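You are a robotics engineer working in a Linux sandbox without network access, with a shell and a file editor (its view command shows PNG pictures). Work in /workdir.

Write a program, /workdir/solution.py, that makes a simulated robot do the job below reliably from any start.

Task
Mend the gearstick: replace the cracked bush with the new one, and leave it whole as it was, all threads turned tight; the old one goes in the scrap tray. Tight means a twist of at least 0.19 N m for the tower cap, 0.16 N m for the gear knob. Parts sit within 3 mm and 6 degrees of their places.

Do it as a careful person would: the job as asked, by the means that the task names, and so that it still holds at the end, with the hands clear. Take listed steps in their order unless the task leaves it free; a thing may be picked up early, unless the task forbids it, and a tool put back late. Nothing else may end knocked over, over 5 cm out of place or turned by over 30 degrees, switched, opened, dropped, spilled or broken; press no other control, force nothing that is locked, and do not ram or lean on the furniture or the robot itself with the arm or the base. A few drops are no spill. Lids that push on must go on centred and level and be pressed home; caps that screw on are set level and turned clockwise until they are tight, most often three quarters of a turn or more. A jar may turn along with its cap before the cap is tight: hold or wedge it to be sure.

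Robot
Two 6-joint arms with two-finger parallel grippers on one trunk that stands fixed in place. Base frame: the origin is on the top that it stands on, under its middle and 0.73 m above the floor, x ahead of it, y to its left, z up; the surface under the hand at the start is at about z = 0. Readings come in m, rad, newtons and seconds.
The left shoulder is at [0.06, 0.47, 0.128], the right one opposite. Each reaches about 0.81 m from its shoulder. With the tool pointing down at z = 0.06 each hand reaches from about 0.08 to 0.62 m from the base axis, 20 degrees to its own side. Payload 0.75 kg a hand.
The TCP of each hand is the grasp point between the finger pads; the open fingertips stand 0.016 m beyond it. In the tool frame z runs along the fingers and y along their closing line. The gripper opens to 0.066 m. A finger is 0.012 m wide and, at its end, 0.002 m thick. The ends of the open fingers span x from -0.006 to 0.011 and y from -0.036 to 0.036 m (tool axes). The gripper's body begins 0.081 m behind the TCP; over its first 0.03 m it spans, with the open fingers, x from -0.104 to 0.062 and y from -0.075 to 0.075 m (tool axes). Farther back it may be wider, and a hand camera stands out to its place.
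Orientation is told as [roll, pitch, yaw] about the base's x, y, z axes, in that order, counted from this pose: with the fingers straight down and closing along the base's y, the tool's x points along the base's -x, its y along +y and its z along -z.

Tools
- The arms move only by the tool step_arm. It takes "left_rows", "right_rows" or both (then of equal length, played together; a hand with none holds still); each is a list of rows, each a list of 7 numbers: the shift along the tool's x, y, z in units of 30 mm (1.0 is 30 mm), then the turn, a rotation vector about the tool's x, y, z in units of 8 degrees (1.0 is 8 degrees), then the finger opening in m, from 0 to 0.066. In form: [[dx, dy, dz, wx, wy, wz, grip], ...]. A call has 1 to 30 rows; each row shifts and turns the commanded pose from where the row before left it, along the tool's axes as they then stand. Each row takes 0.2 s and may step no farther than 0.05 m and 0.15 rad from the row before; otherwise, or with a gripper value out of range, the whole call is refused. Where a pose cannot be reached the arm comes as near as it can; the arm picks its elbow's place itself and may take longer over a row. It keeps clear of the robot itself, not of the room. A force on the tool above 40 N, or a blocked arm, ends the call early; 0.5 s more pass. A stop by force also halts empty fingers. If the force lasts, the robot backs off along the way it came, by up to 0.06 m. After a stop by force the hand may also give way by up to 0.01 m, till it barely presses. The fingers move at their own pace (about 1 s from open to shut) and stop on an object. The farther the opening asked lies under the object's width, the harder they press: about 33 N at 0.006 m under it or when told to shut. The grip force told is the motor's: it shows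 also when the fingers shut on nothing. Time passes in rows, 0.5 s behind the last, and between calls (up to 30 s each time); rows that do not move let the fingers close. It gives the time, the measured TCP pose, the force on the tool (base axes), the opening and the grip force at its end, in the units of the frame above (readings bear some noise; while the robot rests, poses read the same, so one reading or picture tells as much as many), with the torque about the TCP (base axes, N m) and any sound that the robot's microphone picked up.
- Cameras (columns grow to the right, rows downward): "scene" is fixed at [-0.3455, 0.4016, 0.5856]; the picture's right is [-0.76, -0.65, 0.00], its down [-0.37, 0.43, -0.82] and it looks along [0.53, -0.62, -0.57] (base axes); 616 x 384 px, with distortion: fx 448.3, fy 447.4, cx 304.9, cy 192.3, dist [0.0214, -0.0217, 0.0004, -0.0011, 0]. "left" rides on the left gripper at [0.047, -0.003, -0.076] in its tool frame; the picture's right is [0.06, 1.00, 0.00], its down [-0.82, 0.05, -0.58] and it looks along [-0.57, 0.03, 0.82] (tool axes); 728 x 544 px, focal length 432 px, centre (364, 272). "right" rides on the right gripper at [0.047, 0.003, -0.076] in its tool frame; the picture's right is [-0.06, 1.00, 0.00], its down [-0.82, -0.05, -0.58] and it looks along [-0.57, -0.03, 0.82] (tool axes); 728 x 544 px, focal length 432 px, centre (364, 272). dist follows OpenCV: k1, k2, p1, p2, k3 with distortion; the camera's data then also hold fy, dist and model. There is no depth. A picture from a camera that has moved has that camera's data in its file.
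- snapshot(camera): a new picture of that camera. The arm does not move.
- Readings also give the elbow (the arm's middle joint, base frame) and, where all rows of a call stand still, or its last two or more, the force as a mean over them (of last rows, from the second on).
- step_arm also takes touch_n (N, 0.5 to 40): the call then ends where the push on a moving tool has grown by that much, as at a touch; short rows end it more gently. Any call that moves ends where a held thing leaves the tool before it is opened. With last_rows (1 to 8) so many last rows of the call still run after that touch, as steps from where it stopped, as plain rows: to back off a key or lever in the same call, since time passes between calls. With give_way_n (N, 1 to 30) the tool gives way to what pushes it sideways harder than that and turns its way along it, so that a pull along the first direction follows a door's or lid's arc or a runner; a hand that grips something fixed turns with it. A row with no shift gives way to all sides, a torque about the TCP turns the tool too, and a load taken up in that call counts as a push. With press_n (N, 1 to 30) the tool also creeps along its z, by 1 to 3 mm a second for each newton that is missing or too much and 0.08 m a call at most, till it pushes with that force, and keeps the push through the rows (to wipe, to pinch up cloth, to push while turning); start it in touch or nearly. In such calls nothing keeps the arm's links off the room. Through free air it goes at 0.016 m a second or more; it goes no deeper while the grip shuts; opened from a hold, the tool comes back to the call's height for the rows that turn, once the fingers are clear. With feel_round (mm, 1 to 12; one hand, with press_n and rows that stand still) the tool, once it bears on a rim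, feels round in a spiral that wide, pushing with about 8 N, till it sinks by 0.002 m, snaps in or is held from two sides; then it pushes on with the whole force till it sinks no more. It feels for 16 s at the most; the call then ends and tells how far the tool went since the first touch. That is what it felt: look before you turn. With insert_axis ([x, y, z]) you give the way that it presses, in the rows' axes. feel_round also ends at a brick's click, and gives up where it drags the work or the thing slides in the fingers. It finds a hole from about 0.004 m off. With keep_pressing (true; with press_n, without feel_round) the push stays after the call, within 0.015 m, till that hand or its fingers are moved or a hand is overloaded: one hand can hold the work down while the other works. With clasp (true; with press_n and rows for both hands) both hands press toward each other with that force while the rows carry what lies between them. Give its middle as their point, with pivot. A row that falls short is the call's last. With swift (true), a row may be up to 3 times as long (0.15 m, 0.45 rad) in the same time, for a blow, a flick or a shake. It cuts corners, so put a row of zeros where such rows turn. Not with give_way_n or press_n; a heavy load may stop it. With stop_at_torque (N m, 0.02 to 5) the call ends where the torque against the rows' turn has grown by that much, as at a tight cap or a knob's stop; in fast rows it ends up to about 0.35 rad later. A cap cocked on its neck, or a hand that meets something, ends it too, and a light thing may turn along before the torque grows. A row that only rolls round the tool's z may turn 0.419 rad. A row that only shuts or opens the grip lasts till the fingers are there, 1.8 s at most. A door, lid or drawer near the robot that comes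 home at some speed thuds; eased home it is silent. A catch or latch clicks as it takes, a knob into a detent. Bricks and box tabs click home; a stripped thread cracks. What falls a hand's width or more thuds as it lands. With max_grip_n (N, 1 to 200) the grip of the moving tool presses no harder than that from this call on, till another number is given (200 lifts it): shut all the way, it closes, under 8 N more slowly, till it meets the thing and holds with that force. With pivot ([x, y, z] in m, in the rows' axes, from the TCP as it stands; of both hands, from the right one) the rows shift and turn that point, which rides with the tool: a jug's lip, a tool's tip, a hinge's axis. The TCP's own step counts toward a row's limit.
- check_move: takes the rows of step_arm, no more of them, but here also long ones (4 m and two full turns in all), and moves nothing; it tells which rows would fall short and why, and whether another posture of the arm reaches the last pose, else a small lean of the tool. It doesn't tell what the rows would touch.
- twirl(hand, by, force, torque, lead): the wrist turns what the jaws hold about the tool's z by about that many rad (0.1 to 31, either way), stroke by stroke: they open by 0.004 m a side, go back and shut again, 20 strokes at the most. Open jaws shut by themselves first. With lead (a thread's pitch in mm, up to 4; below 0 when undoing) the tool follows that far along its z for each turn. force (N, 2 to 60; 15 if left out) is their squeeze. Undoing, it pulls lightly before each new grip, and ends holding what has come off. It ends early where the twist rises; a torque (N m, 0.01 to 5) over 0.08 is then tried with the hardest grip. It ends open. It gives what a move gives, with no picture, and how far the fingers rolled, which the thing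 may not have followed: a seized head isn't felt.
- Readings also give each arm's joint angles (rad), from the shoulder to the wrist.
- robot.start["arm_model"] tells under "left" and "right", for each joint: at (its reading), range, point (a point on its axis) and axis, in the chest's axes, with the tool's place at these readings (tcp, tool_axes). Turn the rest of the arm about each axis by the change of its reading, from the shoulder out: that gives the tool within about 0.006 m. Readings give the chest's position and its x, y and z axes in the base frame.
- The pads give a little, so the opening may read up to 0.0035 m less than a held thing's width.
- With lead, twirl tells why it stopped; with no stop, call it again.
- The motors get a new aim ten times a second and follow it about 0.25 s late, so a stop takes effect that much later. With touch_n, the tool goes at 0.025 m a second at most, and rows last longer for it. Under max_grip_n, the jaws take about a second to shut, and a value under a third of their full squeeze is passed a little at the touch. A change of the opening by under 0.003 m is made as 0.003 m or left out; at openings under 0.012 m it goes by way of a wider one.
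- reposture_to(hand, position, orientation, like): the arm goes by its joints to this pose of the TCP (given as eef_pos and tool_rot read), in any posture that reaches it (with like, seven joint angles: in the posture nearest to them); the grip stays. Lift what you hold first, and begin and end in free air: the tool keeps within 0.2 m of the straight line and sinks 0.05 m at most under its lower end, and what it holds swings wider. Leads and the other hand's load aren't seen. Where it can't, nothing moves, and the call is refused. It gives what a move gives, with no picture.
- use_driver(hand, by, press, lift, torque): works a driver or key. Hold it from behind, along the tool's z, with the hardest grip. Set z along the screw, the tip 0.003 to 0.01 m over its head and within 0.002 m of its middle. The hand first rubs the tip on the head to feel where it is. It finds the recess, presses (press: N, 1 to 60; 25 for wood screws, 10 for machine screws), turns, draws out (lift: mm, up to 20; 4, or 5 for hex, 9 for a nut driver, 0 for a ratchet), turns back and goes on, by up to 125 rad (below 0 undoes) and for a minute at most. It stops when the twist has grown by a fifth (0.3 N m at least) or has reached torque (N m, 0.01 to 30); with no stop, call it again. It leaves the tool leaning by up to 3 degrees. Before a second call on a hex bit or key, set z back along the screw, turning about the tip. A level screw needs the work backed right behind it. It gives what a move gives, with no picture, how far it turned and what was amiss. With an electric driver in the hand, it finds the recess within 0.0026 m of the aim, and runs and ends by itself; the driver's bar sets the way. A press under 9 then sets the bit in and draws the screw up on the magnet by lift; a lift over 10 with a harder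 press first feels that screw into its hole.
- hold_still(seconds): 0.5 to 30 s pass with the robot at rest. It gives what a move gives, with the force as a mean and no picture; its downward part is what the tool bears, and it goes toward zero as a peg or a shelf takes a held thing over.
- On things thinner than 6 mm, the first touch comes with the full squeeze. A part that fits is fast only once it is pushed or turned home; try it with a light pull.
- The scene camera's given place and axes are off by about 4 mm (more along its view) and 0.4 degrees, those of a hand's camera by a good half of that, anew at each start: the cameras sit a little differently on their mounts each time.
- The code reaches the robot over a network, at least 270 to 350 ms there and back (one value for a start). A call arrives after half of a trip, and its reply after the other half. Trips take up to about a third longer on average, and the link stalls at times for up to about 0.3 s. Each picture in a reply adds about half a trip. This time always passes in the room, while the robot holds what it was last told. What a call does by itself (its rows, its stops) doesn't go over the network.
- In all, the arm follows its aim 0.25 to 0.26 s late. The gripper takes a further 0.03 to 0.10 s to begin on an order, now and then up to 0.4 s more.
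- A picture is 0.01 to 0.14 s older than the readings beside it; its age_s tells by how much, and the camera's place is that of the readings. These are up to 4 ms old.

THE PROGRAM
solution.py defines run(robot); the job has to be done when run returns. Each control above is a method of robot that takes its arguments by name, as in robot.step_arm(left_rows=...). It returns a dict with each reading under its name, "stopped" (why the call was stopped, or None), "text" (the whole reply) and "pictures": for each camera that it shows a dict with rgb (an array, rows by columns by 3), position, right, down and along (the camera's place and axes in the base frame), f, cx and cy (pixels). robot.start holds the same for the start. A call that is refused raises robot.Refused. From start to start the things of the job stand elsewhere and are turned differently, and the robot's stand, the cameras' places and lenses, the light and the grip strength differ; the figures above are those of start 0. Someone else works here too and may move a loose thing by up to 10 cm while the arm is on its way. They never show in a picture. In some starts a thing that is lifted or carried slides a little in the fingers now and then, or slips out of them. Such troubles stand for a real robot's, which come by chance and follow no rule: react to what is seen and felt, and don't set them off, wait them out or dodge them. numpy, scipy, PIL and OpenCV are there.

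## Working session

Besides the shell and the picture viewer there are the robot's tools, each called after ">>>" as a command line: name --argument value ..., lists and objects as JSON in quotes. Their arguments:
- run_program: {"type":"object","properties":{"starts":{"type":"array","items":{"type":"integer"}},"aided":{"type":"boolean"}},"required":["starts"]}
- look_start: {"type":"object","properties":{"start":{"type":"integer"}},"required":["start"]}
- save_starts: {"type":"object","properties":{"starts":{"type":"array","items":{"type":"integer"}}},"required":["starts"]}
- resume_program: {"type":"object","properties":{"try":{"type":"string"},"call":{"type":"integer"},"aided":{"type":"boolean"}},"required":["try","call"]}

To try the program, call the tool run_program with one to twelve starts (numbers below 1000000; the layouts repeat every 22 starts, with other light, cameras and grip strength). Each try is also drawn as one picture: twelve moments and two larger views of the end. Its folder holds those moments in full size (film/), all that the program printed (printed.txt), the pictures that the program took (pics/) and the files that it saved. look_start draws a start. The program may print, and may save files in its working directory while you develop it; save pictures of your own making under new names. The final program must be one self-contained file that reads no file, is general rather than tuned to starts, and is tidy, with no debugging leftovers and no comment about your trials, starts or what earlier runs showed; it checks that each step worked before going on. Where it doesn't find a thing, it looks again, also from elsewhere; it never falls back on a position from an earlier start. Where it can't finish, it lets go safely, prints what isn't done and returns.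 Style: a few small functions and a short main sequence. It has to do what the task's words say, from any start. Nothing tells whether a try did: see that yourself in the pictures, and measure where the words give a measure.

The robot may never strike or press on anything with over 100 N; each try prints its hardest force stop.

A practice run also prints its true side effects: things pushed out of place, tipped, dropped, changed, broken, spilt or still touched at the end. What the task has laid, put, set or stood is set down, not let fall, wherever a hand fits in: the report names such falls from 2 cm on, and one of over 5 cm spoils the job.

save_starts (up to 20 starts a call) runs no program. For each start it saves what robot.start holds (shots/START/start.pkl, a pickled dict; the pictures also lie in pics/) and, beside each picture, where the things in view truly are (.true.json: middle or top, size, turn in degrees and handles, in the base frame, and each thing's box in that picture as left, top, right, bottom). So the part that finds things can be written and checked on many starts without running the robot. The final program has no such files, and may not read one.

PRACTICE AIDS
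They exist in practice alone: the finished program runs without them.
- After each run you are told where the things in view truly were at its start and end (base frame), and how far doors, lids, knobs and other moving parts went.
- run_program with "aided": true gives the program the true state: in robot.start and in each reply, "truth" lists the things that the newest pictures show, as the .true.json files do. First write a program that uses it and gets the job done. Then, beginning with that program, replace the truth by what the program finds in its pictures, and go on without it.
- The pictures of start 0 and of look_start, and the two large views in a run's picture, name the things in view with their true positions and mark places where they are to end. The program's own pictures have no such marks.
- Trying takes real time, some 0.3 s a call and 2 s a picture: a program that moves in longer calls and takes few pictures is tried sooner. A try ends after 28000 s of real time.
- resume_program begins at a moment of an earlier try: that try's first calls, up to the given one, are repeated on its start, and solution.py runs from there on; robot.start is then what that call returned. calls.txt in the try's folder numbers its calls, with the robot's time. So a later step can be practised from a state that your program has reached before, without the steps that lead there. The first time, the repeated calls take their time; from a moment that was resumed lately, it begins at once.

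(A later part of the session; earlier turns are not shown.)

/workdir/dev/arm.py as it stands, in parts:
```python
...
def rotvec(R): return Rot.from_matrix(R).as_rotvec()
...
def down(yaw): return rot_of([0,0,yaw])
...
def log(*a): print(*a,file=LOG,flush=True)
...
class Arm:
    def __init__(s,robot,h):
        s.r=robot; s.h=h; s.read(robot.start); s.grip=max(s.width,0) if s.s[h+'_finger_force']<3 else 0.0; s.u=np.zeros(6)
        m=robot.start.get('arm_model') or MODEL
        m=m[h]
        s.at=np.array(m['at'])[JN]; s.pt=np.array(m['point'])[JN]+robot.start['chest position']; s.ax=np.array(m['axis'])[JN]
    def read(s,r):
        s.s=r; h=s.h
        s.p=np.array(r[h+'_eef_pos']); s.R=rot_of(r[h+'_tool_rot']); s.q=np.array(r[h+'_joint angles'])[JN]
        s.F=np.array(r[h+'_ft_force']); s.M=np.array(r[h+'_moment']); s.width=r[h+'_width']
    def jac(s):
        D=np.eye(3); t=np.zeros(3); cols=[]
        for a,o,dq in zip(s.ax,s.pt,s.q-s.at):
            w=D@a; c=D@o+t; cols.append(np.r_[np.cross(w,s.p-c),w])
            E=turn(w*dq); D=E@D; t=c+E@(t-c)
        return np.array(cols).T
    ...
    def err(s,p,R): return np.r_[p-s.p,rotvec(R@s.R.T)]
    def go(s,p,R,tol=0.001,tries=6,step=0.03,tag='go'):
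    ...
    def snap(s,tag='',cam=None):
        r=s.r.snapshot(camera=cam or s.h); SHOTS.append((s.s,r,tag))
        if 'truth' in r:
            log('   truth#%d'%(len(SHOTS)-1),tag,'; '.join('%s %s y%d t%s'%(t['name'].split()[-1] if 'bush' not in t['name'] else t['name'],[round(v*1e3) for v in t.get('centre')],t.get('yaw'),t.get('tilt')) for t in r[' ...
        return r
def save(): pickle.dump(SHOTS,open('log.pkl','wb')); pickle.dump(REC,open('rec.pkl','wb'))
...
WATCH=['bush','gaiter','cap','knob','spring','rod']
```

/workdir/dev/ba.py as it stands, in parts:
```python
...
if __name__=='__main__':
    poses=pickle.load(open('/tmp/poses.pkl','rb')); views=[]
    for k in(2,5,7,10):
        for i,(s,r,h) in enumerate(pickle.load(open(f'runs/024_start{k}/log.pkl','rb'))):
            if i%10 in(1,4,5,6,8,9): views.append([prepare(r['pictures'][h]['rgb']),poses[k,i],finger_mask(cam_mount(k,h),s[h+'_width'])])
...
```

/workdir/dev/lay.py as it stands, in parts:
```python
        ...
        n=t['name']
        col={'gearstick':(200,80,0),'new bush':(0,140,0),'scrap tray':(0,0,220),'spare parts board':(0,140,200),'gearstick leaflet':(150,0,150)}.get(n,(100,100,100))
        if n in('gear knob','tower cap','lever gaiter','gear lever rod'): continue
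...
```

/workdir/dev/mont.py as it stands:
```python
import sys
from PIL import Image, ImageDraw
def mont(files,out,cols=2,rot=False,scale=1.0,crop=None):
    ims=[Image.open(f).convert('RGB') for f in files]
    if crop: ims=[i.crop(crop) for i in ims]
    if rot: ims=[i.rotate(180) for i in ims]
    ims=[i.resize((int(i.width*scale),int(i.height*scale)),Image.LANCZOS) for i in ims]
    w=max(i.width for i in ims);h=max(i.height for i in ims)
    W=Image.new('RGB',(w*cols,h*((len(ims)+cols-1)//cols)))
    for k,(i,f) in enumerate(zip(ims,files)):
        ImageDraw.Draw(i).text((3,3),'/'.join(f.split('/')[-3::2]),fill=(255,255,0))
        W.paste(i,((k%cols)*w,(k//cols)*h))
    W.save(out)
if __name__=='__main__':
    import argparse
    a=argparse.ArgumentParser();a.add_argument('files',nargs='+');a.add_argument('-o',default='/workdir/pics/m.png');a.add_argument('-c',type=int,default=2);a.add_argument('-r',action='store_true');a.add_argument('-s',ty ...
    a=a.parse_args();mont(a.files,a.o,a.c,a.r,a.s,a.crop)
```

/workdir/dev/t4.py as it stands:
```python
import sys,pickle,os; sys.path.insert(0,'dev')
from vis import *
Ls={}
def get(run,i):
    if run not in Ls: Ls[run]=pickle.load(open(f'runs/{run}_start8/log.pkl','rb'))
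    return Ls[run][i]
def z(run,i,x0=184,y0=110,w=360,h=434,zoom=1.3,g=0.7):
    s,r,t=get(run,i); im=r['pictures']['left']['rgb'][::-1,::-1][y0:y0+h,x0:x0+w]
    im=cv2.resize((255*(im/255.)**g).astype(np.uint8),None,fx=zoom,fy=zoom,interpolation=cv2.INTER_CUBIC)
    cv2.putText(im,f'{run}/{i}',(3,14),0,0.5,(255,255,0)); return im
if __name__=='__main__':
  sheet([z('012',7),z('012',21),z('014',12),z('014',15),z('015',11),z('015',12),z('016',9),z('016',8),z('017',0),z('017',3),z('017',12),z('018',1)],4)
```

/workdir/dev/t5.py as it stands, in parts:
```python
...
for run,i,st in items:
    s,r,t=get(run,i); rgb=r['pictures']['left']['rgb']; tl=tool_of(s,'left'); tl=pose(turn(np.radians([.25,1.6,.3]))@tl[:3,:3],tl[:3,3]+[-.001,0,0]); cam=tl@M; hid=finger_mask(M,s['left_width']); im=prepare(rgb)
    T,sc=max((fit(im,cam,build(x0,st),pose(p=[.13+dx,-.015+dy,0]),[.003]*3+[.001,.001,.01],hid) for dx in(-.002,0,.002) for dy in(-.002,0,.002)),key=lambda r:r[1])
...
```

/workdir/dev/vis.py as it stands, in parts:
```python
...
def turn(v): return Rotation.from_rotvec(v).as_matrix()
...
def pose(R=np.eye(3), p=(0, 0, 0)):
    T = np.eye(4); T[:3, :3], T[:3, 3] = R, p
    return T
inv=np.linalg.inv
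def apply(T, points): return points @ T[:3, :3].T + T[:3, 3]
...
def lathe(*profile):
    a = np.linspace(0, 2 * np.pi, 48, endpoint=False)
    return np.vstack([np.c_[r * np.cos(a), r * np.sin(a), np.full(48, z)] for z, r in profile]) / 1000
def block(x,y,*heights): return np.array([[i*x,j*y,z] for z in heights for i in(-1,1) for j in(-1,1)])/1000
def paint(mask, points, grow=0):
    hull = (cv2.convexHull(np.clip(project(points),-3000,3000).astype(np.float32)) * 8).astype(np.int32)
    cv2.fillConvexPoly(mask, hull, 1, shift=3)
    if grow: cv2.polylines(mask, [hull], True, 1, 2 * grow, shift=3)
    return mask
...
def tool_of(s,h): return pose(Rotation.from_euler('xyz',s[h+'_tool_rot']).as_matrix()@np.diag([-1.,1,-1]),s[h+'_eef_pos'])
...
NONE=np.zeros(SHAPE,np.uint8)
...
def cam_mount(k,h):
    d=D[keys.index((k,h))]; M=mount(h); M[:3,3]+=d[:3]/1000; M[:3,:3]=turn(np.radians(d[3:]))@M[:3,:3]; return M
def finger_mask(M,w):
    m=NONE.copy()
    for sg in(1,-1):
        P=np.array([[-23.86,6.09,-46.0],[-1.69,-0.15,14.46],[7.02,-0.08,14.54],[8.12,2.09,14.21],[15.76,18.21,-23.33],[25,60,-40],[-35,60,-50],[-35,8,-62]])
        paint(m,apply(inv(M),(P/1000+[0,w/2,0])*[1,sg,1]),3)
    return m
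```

View /workdir/pics/m1.png

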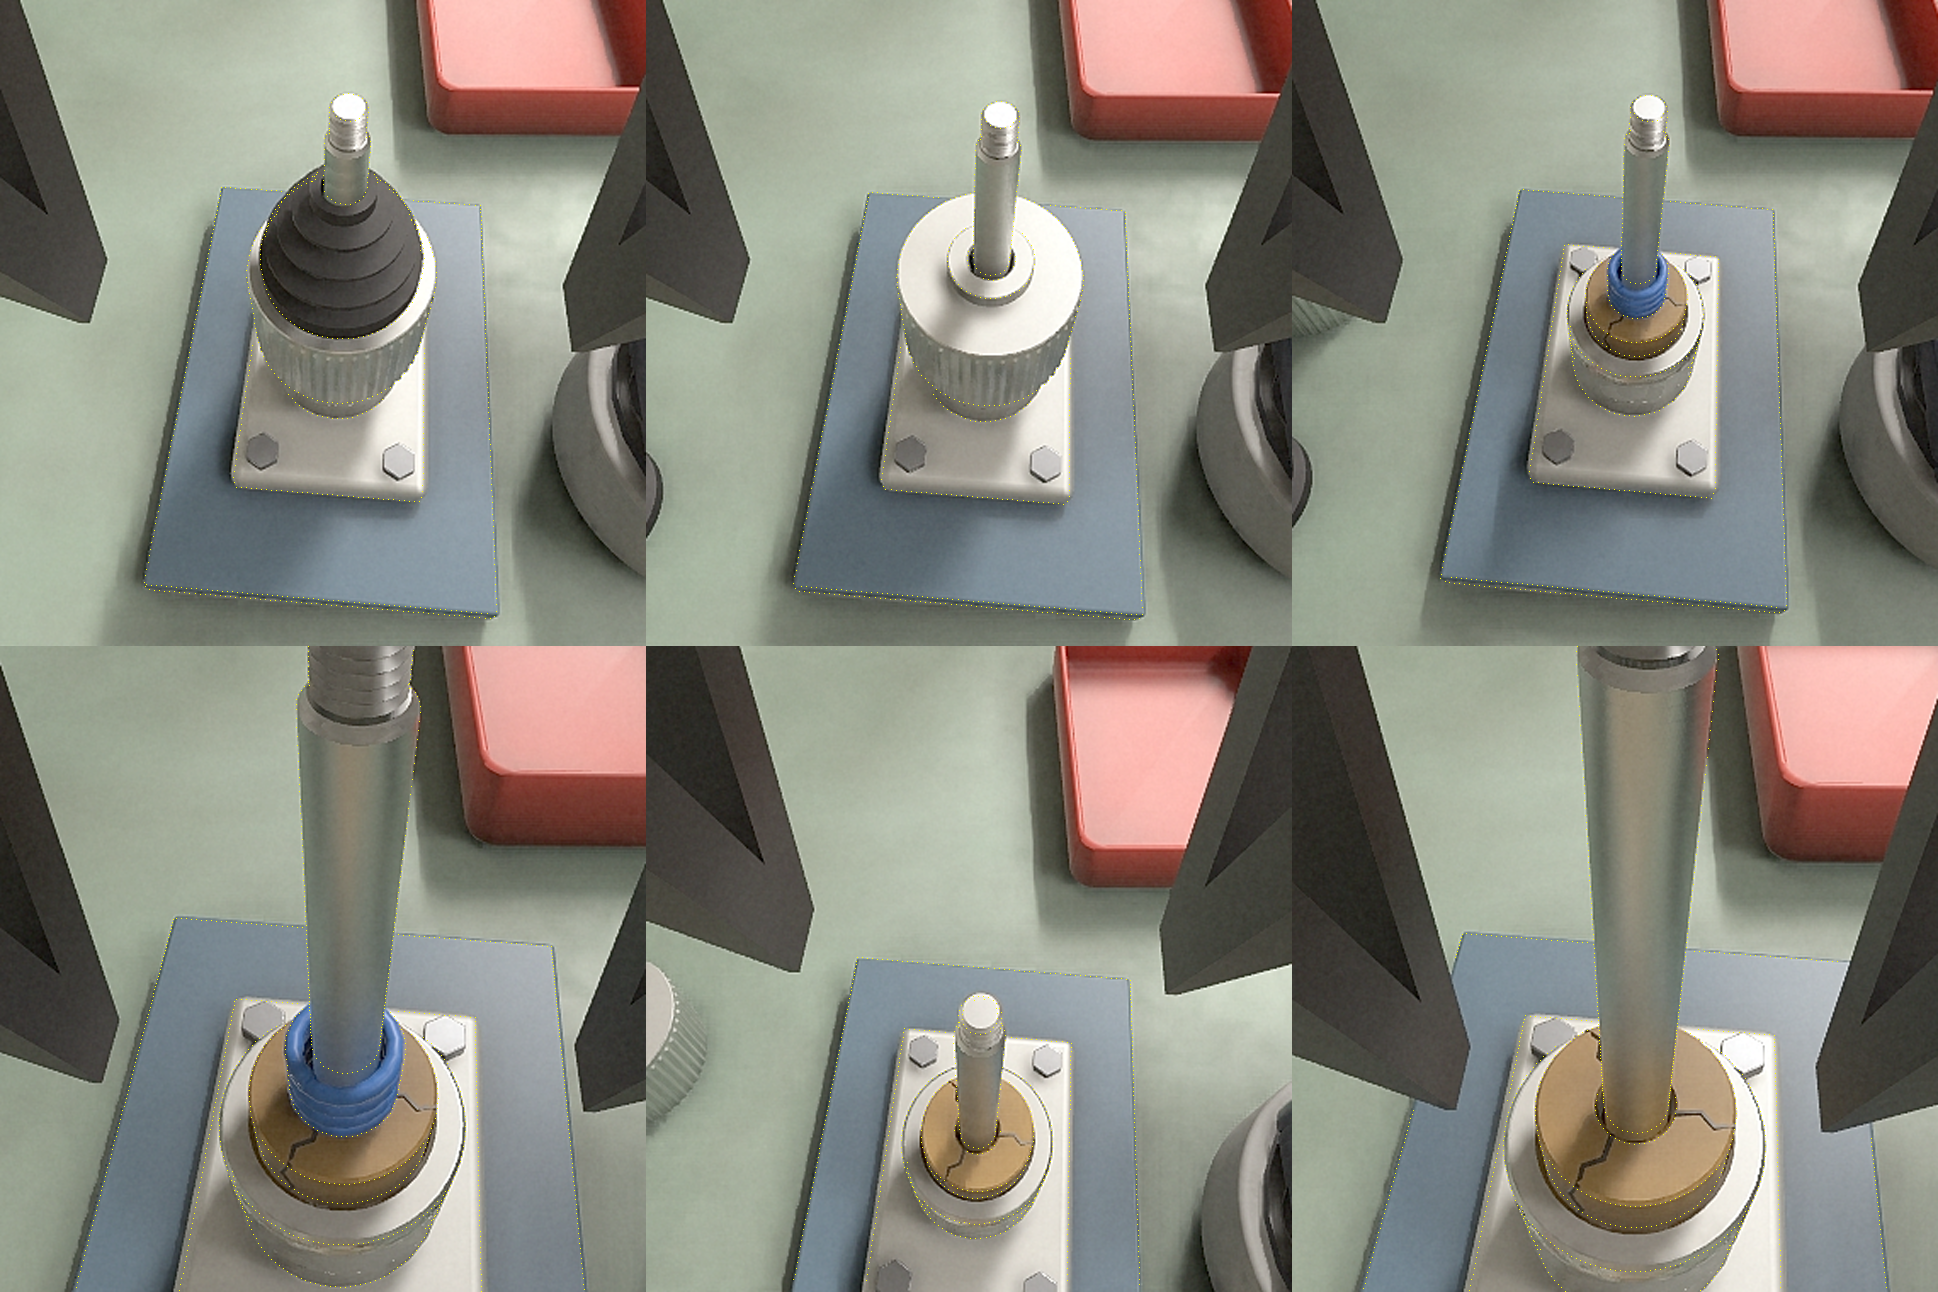

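```bash
cd /workdir; cat > dev/t6.py <<'EOF'
import sys,pickle,os; sys.path.insert(0,'dev')
from vis import *
from t4 import get
import matplotlib; matplotlib.use('Agg'); import matplotlib.pyplot as plt
poses=pickle.load(open('/tmp/poses.pkl','rb'))
G={2:(.18,-.015),5:(.18,.035),7:(.18,-.015),10:(.13,-.015)}
def tones(rgb):
    f=np.log(cv2.GaussianBlur(rgb.astype(np.float32),(0,0),1.2)+6)
    return np.dstack([f[...,0]-f[...,1],f[...,2]-f[...,1],f[...,1]])
def matof(t):
    m=(t[...,0]<-0.02)&(t[...,1]<-0.02)&(t[...,2]>4); return np.median(t[m],0)
S={}
def add(name,t,mask):
    v=t[mask>0]
    if len(v): S.setdefault(name,[]).append(v[np.random.randint(len(v),size=80)])
def sil(T,body,hid): return cv2.erode(paint(NONE.copy(),apply(T,body)),None,iterations=4)&(1-hid)
for k in G:
    L=pickle.load(open(f'runs/024_start{k}/log.pkl','rb'))
    for i,(s,r,h) in enumerate(L):
        t=tones(r['pictures'][h]['rgb'])
        if i%10==0: m=matof(t); print(k,h,m)
        t=t-m; T=poses[k,i]; hid=finger_mask(cam_mount(k,h),s[h+'_width']); add('finger',t,cv2.erode(hid,None,iterations=12))
        for name,b in(('knob',lathe((151,10),(175,19),(188,4))),('gaiter',lathe((94,22),(125,8))),('capside',lathe((55,26),(85,26))),('flange',block(31,44,12,22)),('plate',block(55,75,0,12))):
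            add(name,t,sil(T,b,hid)); paint(hid,apply(T,b),3)
        W=T@pose(p=[-G[k][0],-G[k][1],0])
        for th in sorted(r['truth'],key=lambda th:'bush' not in th['name']):
            if 'centre' not in th: continue
            P=W@pose(turn([0,0,np.radians(th['yaw'])]),th['centre'])
            b={'new bush':lathe((-9,15),(9,15)),'spare parts board':block(98,98,4),'scrap tray':block(72,52,-15,15)}.get(th['name'])
            if b is not None and apply(P,b)[:,2].min()>0.02: add(th['name'],t,sil(P,b,hid)); paint(hid,apply(P,b),6)
        add('mat',t,sil(W@pose(p=[.2,0,0]),block(110,300,0),cv2.dilate(hid,None,iterations=8)))
M=cam_mount(8,'left'); m=matof(tones(get('012',7)[1]['pictures']['left']['rgb']))
for run,i,name,b in[('017',0,'spring',lathe((-7,8),(7,8))),('017',3,'spring',lathe((-7,8),(7,8))),('016',9,'cracked',lathe((-9,15),(9,15))),('015',12,'cracked',lathe((0,15),(9,15))),('017',12,'cap',lathe((-22,26),(17,26))),('018',1,'cap',lathe((-22,26),(17,26)))]:
    s,r,_=get(run,i); tl=tool_of(s,'left'); cam=pose(turn(np.radians([.25,1.6,.3]))@tl[:3,:3],tl[:3,3]+[-.001,0,0])@M
    c=[t for t in r['truth'] if name in t['name']][0]['centre']
    for _ in range(6): add(name,tones(r['pictures']['left']['rgb'])-m,sil(inv(cam)@pose(p=c),b,finger_mask(M,s['left_width'])))
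f,ax=plt.subplots(2,2,figsize=(18,13))
for (n,v),c in zip(S.items(),plt.cm.tab20.colors[::2]+('k','y','c')):
    v=np.vstack(v)[:2500]if 0 else np.vstack(v); v=v[np.random.randint(len(v),size=1200)]
    for a in ax[:,0]: a.plot(v[:,0],v[:,1],'.',ms=3,color=c,label=n)
    for a in ax[:,1]: a.plot(v[:,0],v[:,2],'.',ms=3,color=c)
ax[0,0].legend(markerscale=5); ax[1,0].axis([-.15,.35,-.2,.35]); ax[1,1].axis([-.15,.35,-2.2,1]); [a.grid() for a in ax.flat]; plt.tight_layout(); plt.savefig('pics/m1.png',dpi=90)
EOF
python3 dev/t6.py
```

```text
Traceback (most recent call last):
  File "/workdir/dev/t6.py", line 4, in <module>
    import matplotlib; matplotlib.use('Agg'); import matplotlib.pyplot as plt
    ^^^^^^^^^^^^^^^^^
ModuleNotFoundError: No module named 'matplotlib'
```

View /workdir/pics/m1.png

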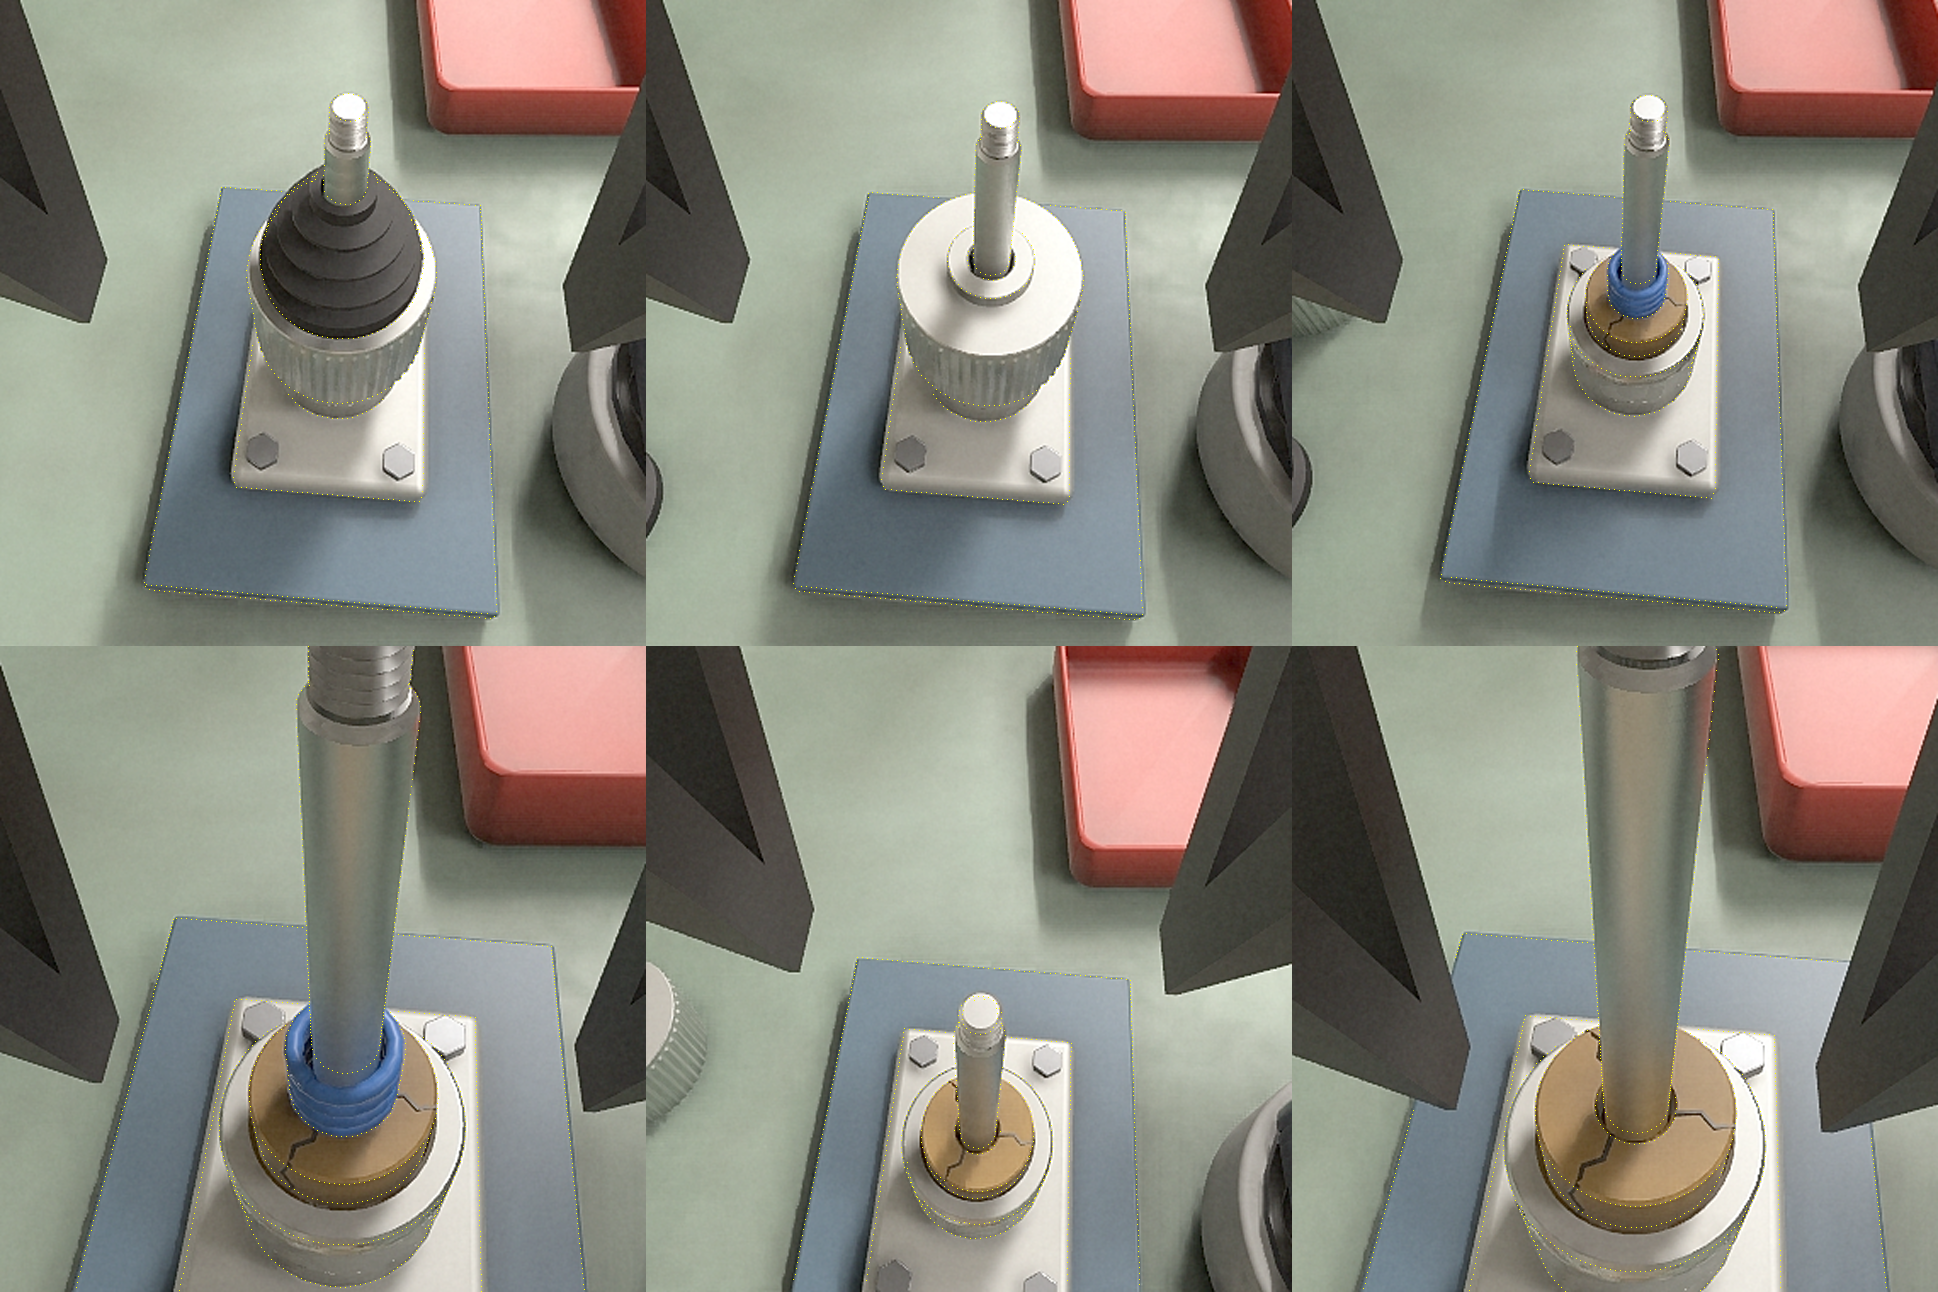

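```bash
cd /workdir; python3 - <<'EOF'
s=open('dev/t6.py').read()
s=s.replace("import matplotlib; matplotlib.use('Agg'); import matplotlib.pyplot as plt\n","")
s=s[:s.index("f,ax=")]+"for n,v in S.items():\n    v=np.vstack(v); print('%-18s'%n,*np.percentile(v,[3,15,50,85,97],axis=0).T)\n"
open('dev/t6.py','w').write(s)
EOF
python3 dev/t6.py
```

```text
2 left [-0.12 -0.08  5.03]Traceback (most recent call last):
  File "/workdir/dev/t6.py", line 27, in <module>
    P=W@pose(turn([0,0,np.radians(th['yaw'])]),th['centre'])
                                  ~~^^^^^^^
KeyError: 'yaw'
```

```bash
cd /workdir; sed -i "s/if 'centre' not in th: continue/if 'yaw' not in th: continue/" dev/t6.py; python3 dev/t6.py
```

```text
2 left [-0.12 -0.08  5.03]Traceback (most recent call last):
  File "/workdir/dev/t6.py", line 27, in <module>
    P=W@pose(turn([0,0,np.radians(th['yaw'])]),th['centre'])
                                               ~~^^^^^^^^^^
KeyError: 'centre'
```

```bash
cd /workdir; sed -i "s/if 'yaw' not in th: continue/if 'yaw' not in th or 'centre' not in th: continue/" dev/t6.py; python3 dev/t6.py
```

```text
2 left [-0.12 -0.08  5.03]
2 right [-0.06 -0.11  4.98]
5 left [-0.07 -0.18  4.91]
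5 right [-0.11 -0.19  4.64]
7 left [-0.16 -0.07  5.15]
7 right [-0.11 -0.12  4.96]
10 left [-0.15 -0.09  4.73]
10 right [-0.12 -0.13  4.95]
finger             [0.   0.09 0.13 0.16 0.2 ] [-0.04 -0.01  0.02  0.06  0.11] [-1.94 -1.75 -1.43 -0.84  0.23]
knob               [0.59 0.8  1.02 1.14 1.21] [-0.06 -0.02  0.03  0.08  0.1 ] [-1.56 -1.43 -1.12 -0.58 -0.2 ]
gaiter             [0.1  0.12 0.13 0.14 0.17] [0.   0.05 0.1  0.11 0.12] [-2.03 -1.65 -1.15 -0.72 -0.55]
capside            [0.03 0.06 0.08 0.12 0.13] [-0.    0.02  0.07  0.09  0.1 ] [-0.7  -0.53 -0.28  0.02  0.25]
flange             [0.09 0.1  0.12 0.12 0.13] [0.02 0.06 0.08 0.1  0.13] [-0.68 -0.36  0.03  0.34  0.51]
plate              [-0.12 -0.11 -0.09 -0.03  0.02] [0.19 0.22 0.25 0.27 0.28] [-0.94 -0.68 -0.34 -0.14 -0.01]
new bush           [0.11 0.12 0.13 0.18 0.74] [-0.03  0.02  0.06  0.09  0.12] [-1.28 -0.16  0.41  0.6   0.8 ]
spare parts board  [0.27 0.28 0.3  0.33 0.35] [-0.26 -0.24 -0.21 -0.17 -0.15] [-0.26 -0.1   0.09  0.24  0.34]
scrap tray         [0.57 0.73 0.99 1.27 1.35] [-0.11 -0.07 -0.    0.07  0.09] [-2.16 -1.71 -1.05 -0.41 -0.14]
mat                [-0.03 -0.02 -0.    0.01  0.03] [-0.02 -0.01 -0.    0.02  0.03] [-0.38 -0.19 -0.01  0.14  0.28]
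spring             [-0.49 -0.43 -0.33 -0.02  0.02] [0.03 0.14 0.61 0.75 0.84] [-2.11 -1.68 -1.13 -0.37  0.13]
cracked            [0.1  0.26 0.32 0.36 0.38] [-0.46 -0.36 -0.24 -0.11  0.06] [-1.34 -0.86 -0.48 -0.15 -0.1 ]
cap                [0.02 0.1  0.11 0.11 0.13] [-0.04 -0.    0.08  0.09  0.1 ] [-1.02 -0.58  0.19  0.39  0.46]
```

```bash
cd /workdir; cat > dev/t7.py <<'EOF'
import sys,pickle,os; sys.path.insert(0,'dev'); os.chdir('/tmp')
from types import SimpleNamespace as NS
sys.path.insert(0,'/workdir/dev')
from arm import *
np.set_printoptions(precision=2,suppress=True)
for k in(2,5,7,10):
    st=pickle.load(open(f'/workdir/shots/{k}/start.pkl','rb')); rec=pickle.load(open(f'/workdir/runs/024_start{k}/rec.pkl','rb'))
    for h in('left','right'):
        a=Arm(NS(start=st),h); pc,Rc=a.p.copy(),a.R.copy(); out=[]
        for hh,rows,kw,s in rec:
            if hh!=h: continue
            q0=a.q.copy()
            for r in rows: pc=pc+Rc@np.array(r[:3])*0.03; Rc=Rc@turn(np.radians(8)*np.array(r[3:6]))
            a.read(s); J=a.jac(); out.append(np.r_[a.q-q0,np.linalg.solve(J,a.err(pc,Rc)),J.T@np.r_[a.F,a.M]])
        o=np.array(out); sl=[];fr=[];mid=[]
        for j in range(6):
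            up=o[o[:,j]>0.02]; dn=o[o[:,j]<-0.02]
            f=lambda c,sg:(np.median(up[:,c])+sg*np.median(dn[:,c]))/2 if len(up) and len(dn) else np.nan
            sl.append(f(6+j,-1)*1e3); fr.append(f(12+j,-1)); mid.append(f(6+j,1)*1e3)
        print(k,h[0],'slack',np.array(sl),'fric',np.array(fr),'mid',np.array(mid).round(0))
EOF
python3 dev/t7.py 2>&1 | grep -v Warn; python3 -c "
import pickle; s=pickle.load(open('/workdir/shots/0/start.pkl','rb')); print(s['arm_model']['left']['range']); print([k for k in s])"
```

```text
2 l slack [-5.71  6.13  7.45 -7.03  1.29 -1.18] fric [-0.18  0.61 -2.83  0.22  1.62 -0.11] mid [11.00  8.00 -8.00 -7.00  3.00  6.00]
2 r slack [ 5.77  9.32 10.12   nan  2.19  7.28] fric [-0.17  0.31 -2.70   nan  1.16 -0.11] mid [-8.00 -6.00 -9.00   nan  4.00 -6.00]
5 l slack [3.24 4.97 7.64  nan 1.16 6.73] fric [-0.24  0.25 -2.61   nan  1.14 -0.10] mid [-3.00  7.00 -5.00   nan  1.00 -5.00]
5 r slack [-3.06  4.67  2.64   nan  1.65  3.06] fric [-0.30  0.63 -2.92   nan  1.66 -0.11] mid [ 5.00 -0.00 -2.00   nan -3.00 -0.00]
7 l slack [ 1.52  6.39  3.87   nan -0.90  4.44] fric [-0.35  0.54 -2.64   nan  1.52 -0.08] mid [-1.00  4.00 -5.00   nan  3.00 -2.00]
7 r slack [ 6.23  9.13 10.04   nan  2.57  6.64] fric [-0.18  0.58 -2.68   nan  1.41 -0.13] mid [-4.00 -7.00 -2.00   nan  3.00 -2.00]
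10 l slack [ -4.03   5.98   5.15 -10.07  -0.94  -5.31] fric [-0.12  0.56 -2.69  0.22  1.47 -0.10] mid [ 6.00  7.00 -9.00 -7.00  4.00  6.00]
10 r slack [ 2.87  7.52  8.05   nan -1.36  2.81] fric [-0.15  0.61 -2.92   nan  1.35 -0.12] mid [-6.00 -7.00 -8.00   nan  3.00 -6.00]
[[-3.05433, 3.05433], [-1.81514, 1.22173], [0.0, 0.0], [0.03491, 3.10669], [-3.05433, 3.05433], [-1.8326, 2.19911], [-3.05433, 3.05433]]
['stopped', 'text', 'clock', 'left_eef_pos', 'left_tool_rot', 'left_ft_force', 'left_moment', 'left_width', 'left_finger_force', 'left_joint angles', 'left_elbow', 'right_eef_pos', 'right_tool_rot', 'right_ft_force', 'right_moment', 'right_width', 'right_finger_force', 'right_joint angles', 'right_elbow', 'chest position', 'chest axes', 'pictures', 'arm_model']
```

```bash
cd /workdir; grep -ho "rod \[[^;]*" runs/01[4-8]_start8/log.txt runs/021_start8/log.txt | uniq -c | awk '{printf "%s | ", $0}' | sed 's/  */ /g; s/rod //g; s/y-*[0-9]* //g' | cut -c1-1800; echo
cat > dev/ex4.py <<'EOF'
def run(robot):
    WATCH[:]=[]
    a=Arm(robot,'left'); b=Arm(robot,'right')
    def chk(p,R):
        row=[*(a.R.T@(np.array(p)-a.p)/0.03),*(np.degrees(rotvec(a.R.T@R))/8),0.066]
        r=robot.check_move(left_rows=[[float(v) for v in row]])
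        log(p,{k:v for k,v in r.items() if k!='pictures'})
    def fac(p,w): return down(np.arctan2(p[1]-0.47,p[0]-0.06)+w)
    for x,y,w in[(0.14,0.27,0),(0.25,0.22,0.5),(0.04,0.25,-0.5),(0.14,0.12,2.8)]:
        a.go([x,y,0.27],fac([x,y],w/2),tries=1); a.go([x,y,0.27],fac([x,y],w),tries=1); a.snap()
    a.go([0.14,0.2,0.22],fac([0.14,0.2],1.4),tries=1)
    a.go([0.14,0.2,0.22],fac([0.14,0.2],0),tries=1)
    chk([0.15,0.2,0.03],down(-1.5)); chk([0.3,-0.1,0.25],down(-1.5)); chk([0.0,0.07,0.03],down(-1.5)); chk([0.14,0.2,0.2],down(1.8))
    save()
EOF
cat dev/arm.py dev/ex4.py | sed 's/s.grip=max(s.width,0)/s.grip=min(max(s.width,0),0.066)/' > solution.py
```

```text
 18 [129, -13, 93] t0 | 1 [130, -11, 93] t2 | 1 [129, -11, 93] t2 | 2 [129, -12, 93] t1 | 11 [129, -13, 93] t0 | 1 [129, -14, 93] t1 | 5 [129, -13, 93] t0 | 1 [129, -14, 93] t1 | 8 [129, -13, 93] t0 | 2 [129, -14, 93] t1 | 1 [129, -13, 93] t0 | 1 [129, -14, 93] t1 | 4 [129, -13, 93] t0 | 1 [129, -11, 93] t2 | 20 [129, -13, 93] t0 | 1 [129, -11, 93] t1 | 1 [129, -11, 93] t2 | 3 [129, -11, 93] t2 | 23 [129, -13, 93] t0 | 2 [129, -13, 93] t0 | 7 [129, -13, 93] t0 | 
```

>>> run_program --starts '[4]' --aided true

```text
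start 4: the program ran to its end; ended at 31 s after 18 calls; force stops 0; side effects: none; picture: runs/025_start4/film.png
truly, at the start (base frame, m): gearstick middle [0.18, 0.035, 0.031], turned -90.0 degrees; gear lever rod middle [0.18, 0.035, 0.093], turned -90.0 degrees; new bush middle [0.107, 0.165, 0.015], turned -35.0 degrees; lever gaiter middle [0.18, 0.035, 0.113], turned -90.0 degrees; tower cap middle [0.18, 0.035, 0.077], turned -90.0 degrees; gear knob middle [0.18, 0.035, 0.169], turned -90.0 degrees; scrap tray top [0.146, -0.264, 0.004], turned 95.0 degrees; scrap tray middle [0.146, -0.264, 0.018], turned -85.0 degrees; spare parts board middle [0.199, 0.273, 0.005], turned -77.0 degrees; gearstick leaflet middle [0.565, -0.017, 0.133], turned -107.0 degrees; yellow test lead middle [0.353, -0.43, 0.003]
truly, at the end (base frame, m): gearstick middle [0.18, 0.035, 0.031], turned -90.0 degrees; gear lever rod middle [0.18, 0.035, 0.093], turned -90.0 degrees; new bush middle [0.107, 0.165, 0.015], turned -35.0 degrees; lever gaiter middle [0.18, 0.035, 0.113], turned -90.0 degrees; tower cap middle [0.18, 0.035, 0.077], turned -90.0 degrees; gear knob middle [0.18, 0.035, 0.169], turned -90.0 degrees; scrap tray top [0.146, -0.264, 0.004], turned 95.0 degrees; spare parts board middle [0.199, 0.273, 0.005], turned -77.0 degrees; scrap tray middle [0.146, -0.264, 0.018], turned -85.0 degrees; gearstick leaflet middle [0.565, -0.017, 0.133], turned -107.0 degrees; yellow test lead middle [0.353, -0.43, 0.003]; red test lead middle [0.353, 0.5, 0.003]
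```

```bash
cd /workdir; dev/L | cut -c1-700; d=$(ls -d runs/* | tail -1); ls $d/pics/*left.png | tail -4 | xargs python3 dev/mont.py -r -c 2 -s 0.8 -o pics/m.png
```

```text
go n=0 e=[1.0 -0.1 -2.5] t 2.9 p [139.0 270.1 272.5] r [0.1 -1.1 -67.9] F [2.2 -5.4 3.5] M [-0.04,-0.07,0.12] w 66.0 0.1 q7 0.01 
go n=0 e=[1.0 0.3 2.3] t 4.2 p [139.0 269.7 267.7] r [0.1 0.9 -68.4] F [-0.8 0.7 0.5] M [-0.04,0.03,0.02] w 66.0 0.1 q7 0.00 
 truth#0 
go n=0 e=[1.4 -0.7 0.5] t 6.8 p [248.6 220.7 269.5] r [-0.1 0.4 -38.7] F [-3.2 4.3 -4.1] M [0.03,0.12,-0.11] w 66.0 0.0 q7 0.25 
go n=0 e=[-0.3 0.6 0.4] t 8.3 p [250.3 219.4 269.6] r [-0.1 0.2 -24.1] F [-3.8 4.4 -4.1] M [0.02,0.11,-0.14] w 66.0 0.0 q7 0.50 
 truth#1 
go n=0 e=[-0.3 1.7 -0.8] t 12.4 p [40.3 248.3 270.8] r [1.1 0.0 -109.2] F [0.6 -0.6 0.1] M [-0.1,0.11,0.13] w 66.0 0.2 q7 -0.23 
go n=0 e=[0.9 1.5 -0.3] t 13.9 p [39.1 248.5 270.3] r [0.2 -0.2 -123.5] F [-1.3 -5.6 3.6] M [-0.03,-0.04,0.14] w 66.0 0.1 q7 -0.49 
 truth#2 
go n=0 e=[2.3 0.8 3.6] t 19.2 p [137.7 119.2 266.4] r [1.0 0.7 2.3] F [-2.4 8.6 -5.4] M [-0.11,0.04,-0.1] w 66.0 0.0 q7 1.39 
go n=0 e=[-1.8 -0.3 -1.6] t 22.4 p [141.8 120.3 271.6] r [-0.1 0.0 83.7] F [2.8 -7.0 2.8] M [-0.14,0.08,-0.12] w 66.0 0.0 q7 2.80 
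 truth#3 
go n=0 e=[0.1 0.3 -1.4] t 26.3 p [139.9 199.7 221.4] r [-0.5 -0.1 6.6] F [0.4 -6.9 2.3] M [0.14,-0.06,0.1] w 66.0 0.1 q7 1.40 
go n=0 e=[0.7 -0.6 1.5] t 29.6 p [139.3 200.6 218.5] r [0.6 0.1 -72.7] F [0.6 0.4 3.0] M [0.03,0.1,0.13] w 66.0 0.1 q7 0.02 
[0.15,0.2,0.03] {'stopped': None,'text': 'every row is in reach','every row is in reach': '','truth': [{'name': 'gearstick','centre': [0.18,0.035,0.031],'size': [0.15,0.11,0.062],'yaw': -90.0,'tilt': 0,'foot_top_z': [0.0,0.062]},{'name': 'gear lever rod','centre': [0.18,0.035,0.093],'size': [0.026,0.025,0.134],'yaw': -90.0,'tilt': 0,'foot_top_z': [0.026,0.16]},{'name': 'new bush','centre': [0.107,0.165,0.015],'size': [0.031,0.031,0.02],'yaw': -35.0,'tilt': 20,'foot_top_z': [-0.002,0.032]},{'name': 'lever gaiter','centre': [0.18,0.035,0.113],'size': [0.044,0.044,0.038],'yaw': -90.0,'tilt': 0,'foot_top_z': [0.094,0.132]},{'name': 'tower cap','centre': [0.18,0.035,0.077],'size': [0.053,0.053,0.
[0.3,-0.1,0.25] {'stopped': None,'text': 'left hand would fall short: row 1 (row 1: the arm would meet the other arm; short by 0.115 m and 0.087 rad; no clear posture reaches the last pose from here)','left hand would fall short': 'row 1 (row 1: the arm would meet the other arm; short by 0.115 m and 0.087 rad; no clear posture reaches the last pose from here)','truth': [{'name': 'gearstick','centre': [0.18,0.035,0.031],'size': [0.15,0.11,0.062],'yaw': -90.0,'tilt': 0,'foot_top_z': [0.0,0.062]},{'name': 'gear lever rod','centre': [0.18,0.035,0.093],'size': [0.026,0.025,0.134],'yaw': -90.0,'tilt': 0,'foot_top_z': [0.026,0.16]},{'name': 'new bush','centre': [0.107,0.165,0.015],'size': [0.031,0.
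[0.0,0.07,0.03] {'stopped': None,'text': "left hand would fall short: row 1 (row 1: the arm would meet the robot's body; short by 0.032 m and 0.035 rad; no clear posture reaches the last pose from here; it does with the tool turned by [-0.017,0.262,0.0] rad about the base axes)",'left hand would fall short': "row 1 (row 1: the arm would meet the robot's body; short by 0.032 m and 0.035 rad; no clear posture reaches the last pose from here; it does with the tool turned by [-0.017,0.262,0.0] rad about the base axes)",'truth': [{'name': 'gearstick','centre': [0.18,0.035,0.031],'size': [0.15,0.11,0.062],'yaw': -90.0,'tilt': 0,'foot_top_z': [0.0,0.062]},{'name': 'gear lever rod','centre': [0.18,0
[0.14,0.2,0.2] {'stopped': None,'text': 'every row is in reach','every row is in reach': '','truth': [{'name': 'gearstick','centre': [0.18,0.035,0.031],'size': [0.15,0.11,0.062],'yaw': -90.0,'tilt': 0,'foot_top_z': [0.0,0.062]},{'name': 'gear lever rod','centre': [0.18,0.035,0.093],'size': [0.026,0.025,0.134],'yaw': -90.0,'tilt': 0,'foot_top_z': [0.026,0.16]},{'name': 'new bush','centre': [0.107,0.165,0.015],'size': [0.031,0.031,0.02],'yaw': -35.0,'tilt': 20,'foot_top_z': [-0.002,0.032]},{'name': 'lever gaiter','centre': [0.18,0.035,0.113],'size': [0.044,0.044,0.038],'yaw': -90.0,'tilt': 0,'foot_top_z': [0.094,0.132]},{'name': 'tower cap','centre': [0.18,0.035,0.077],'size': [0.053,0.053,0.0
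18 31.2 s check_move
```

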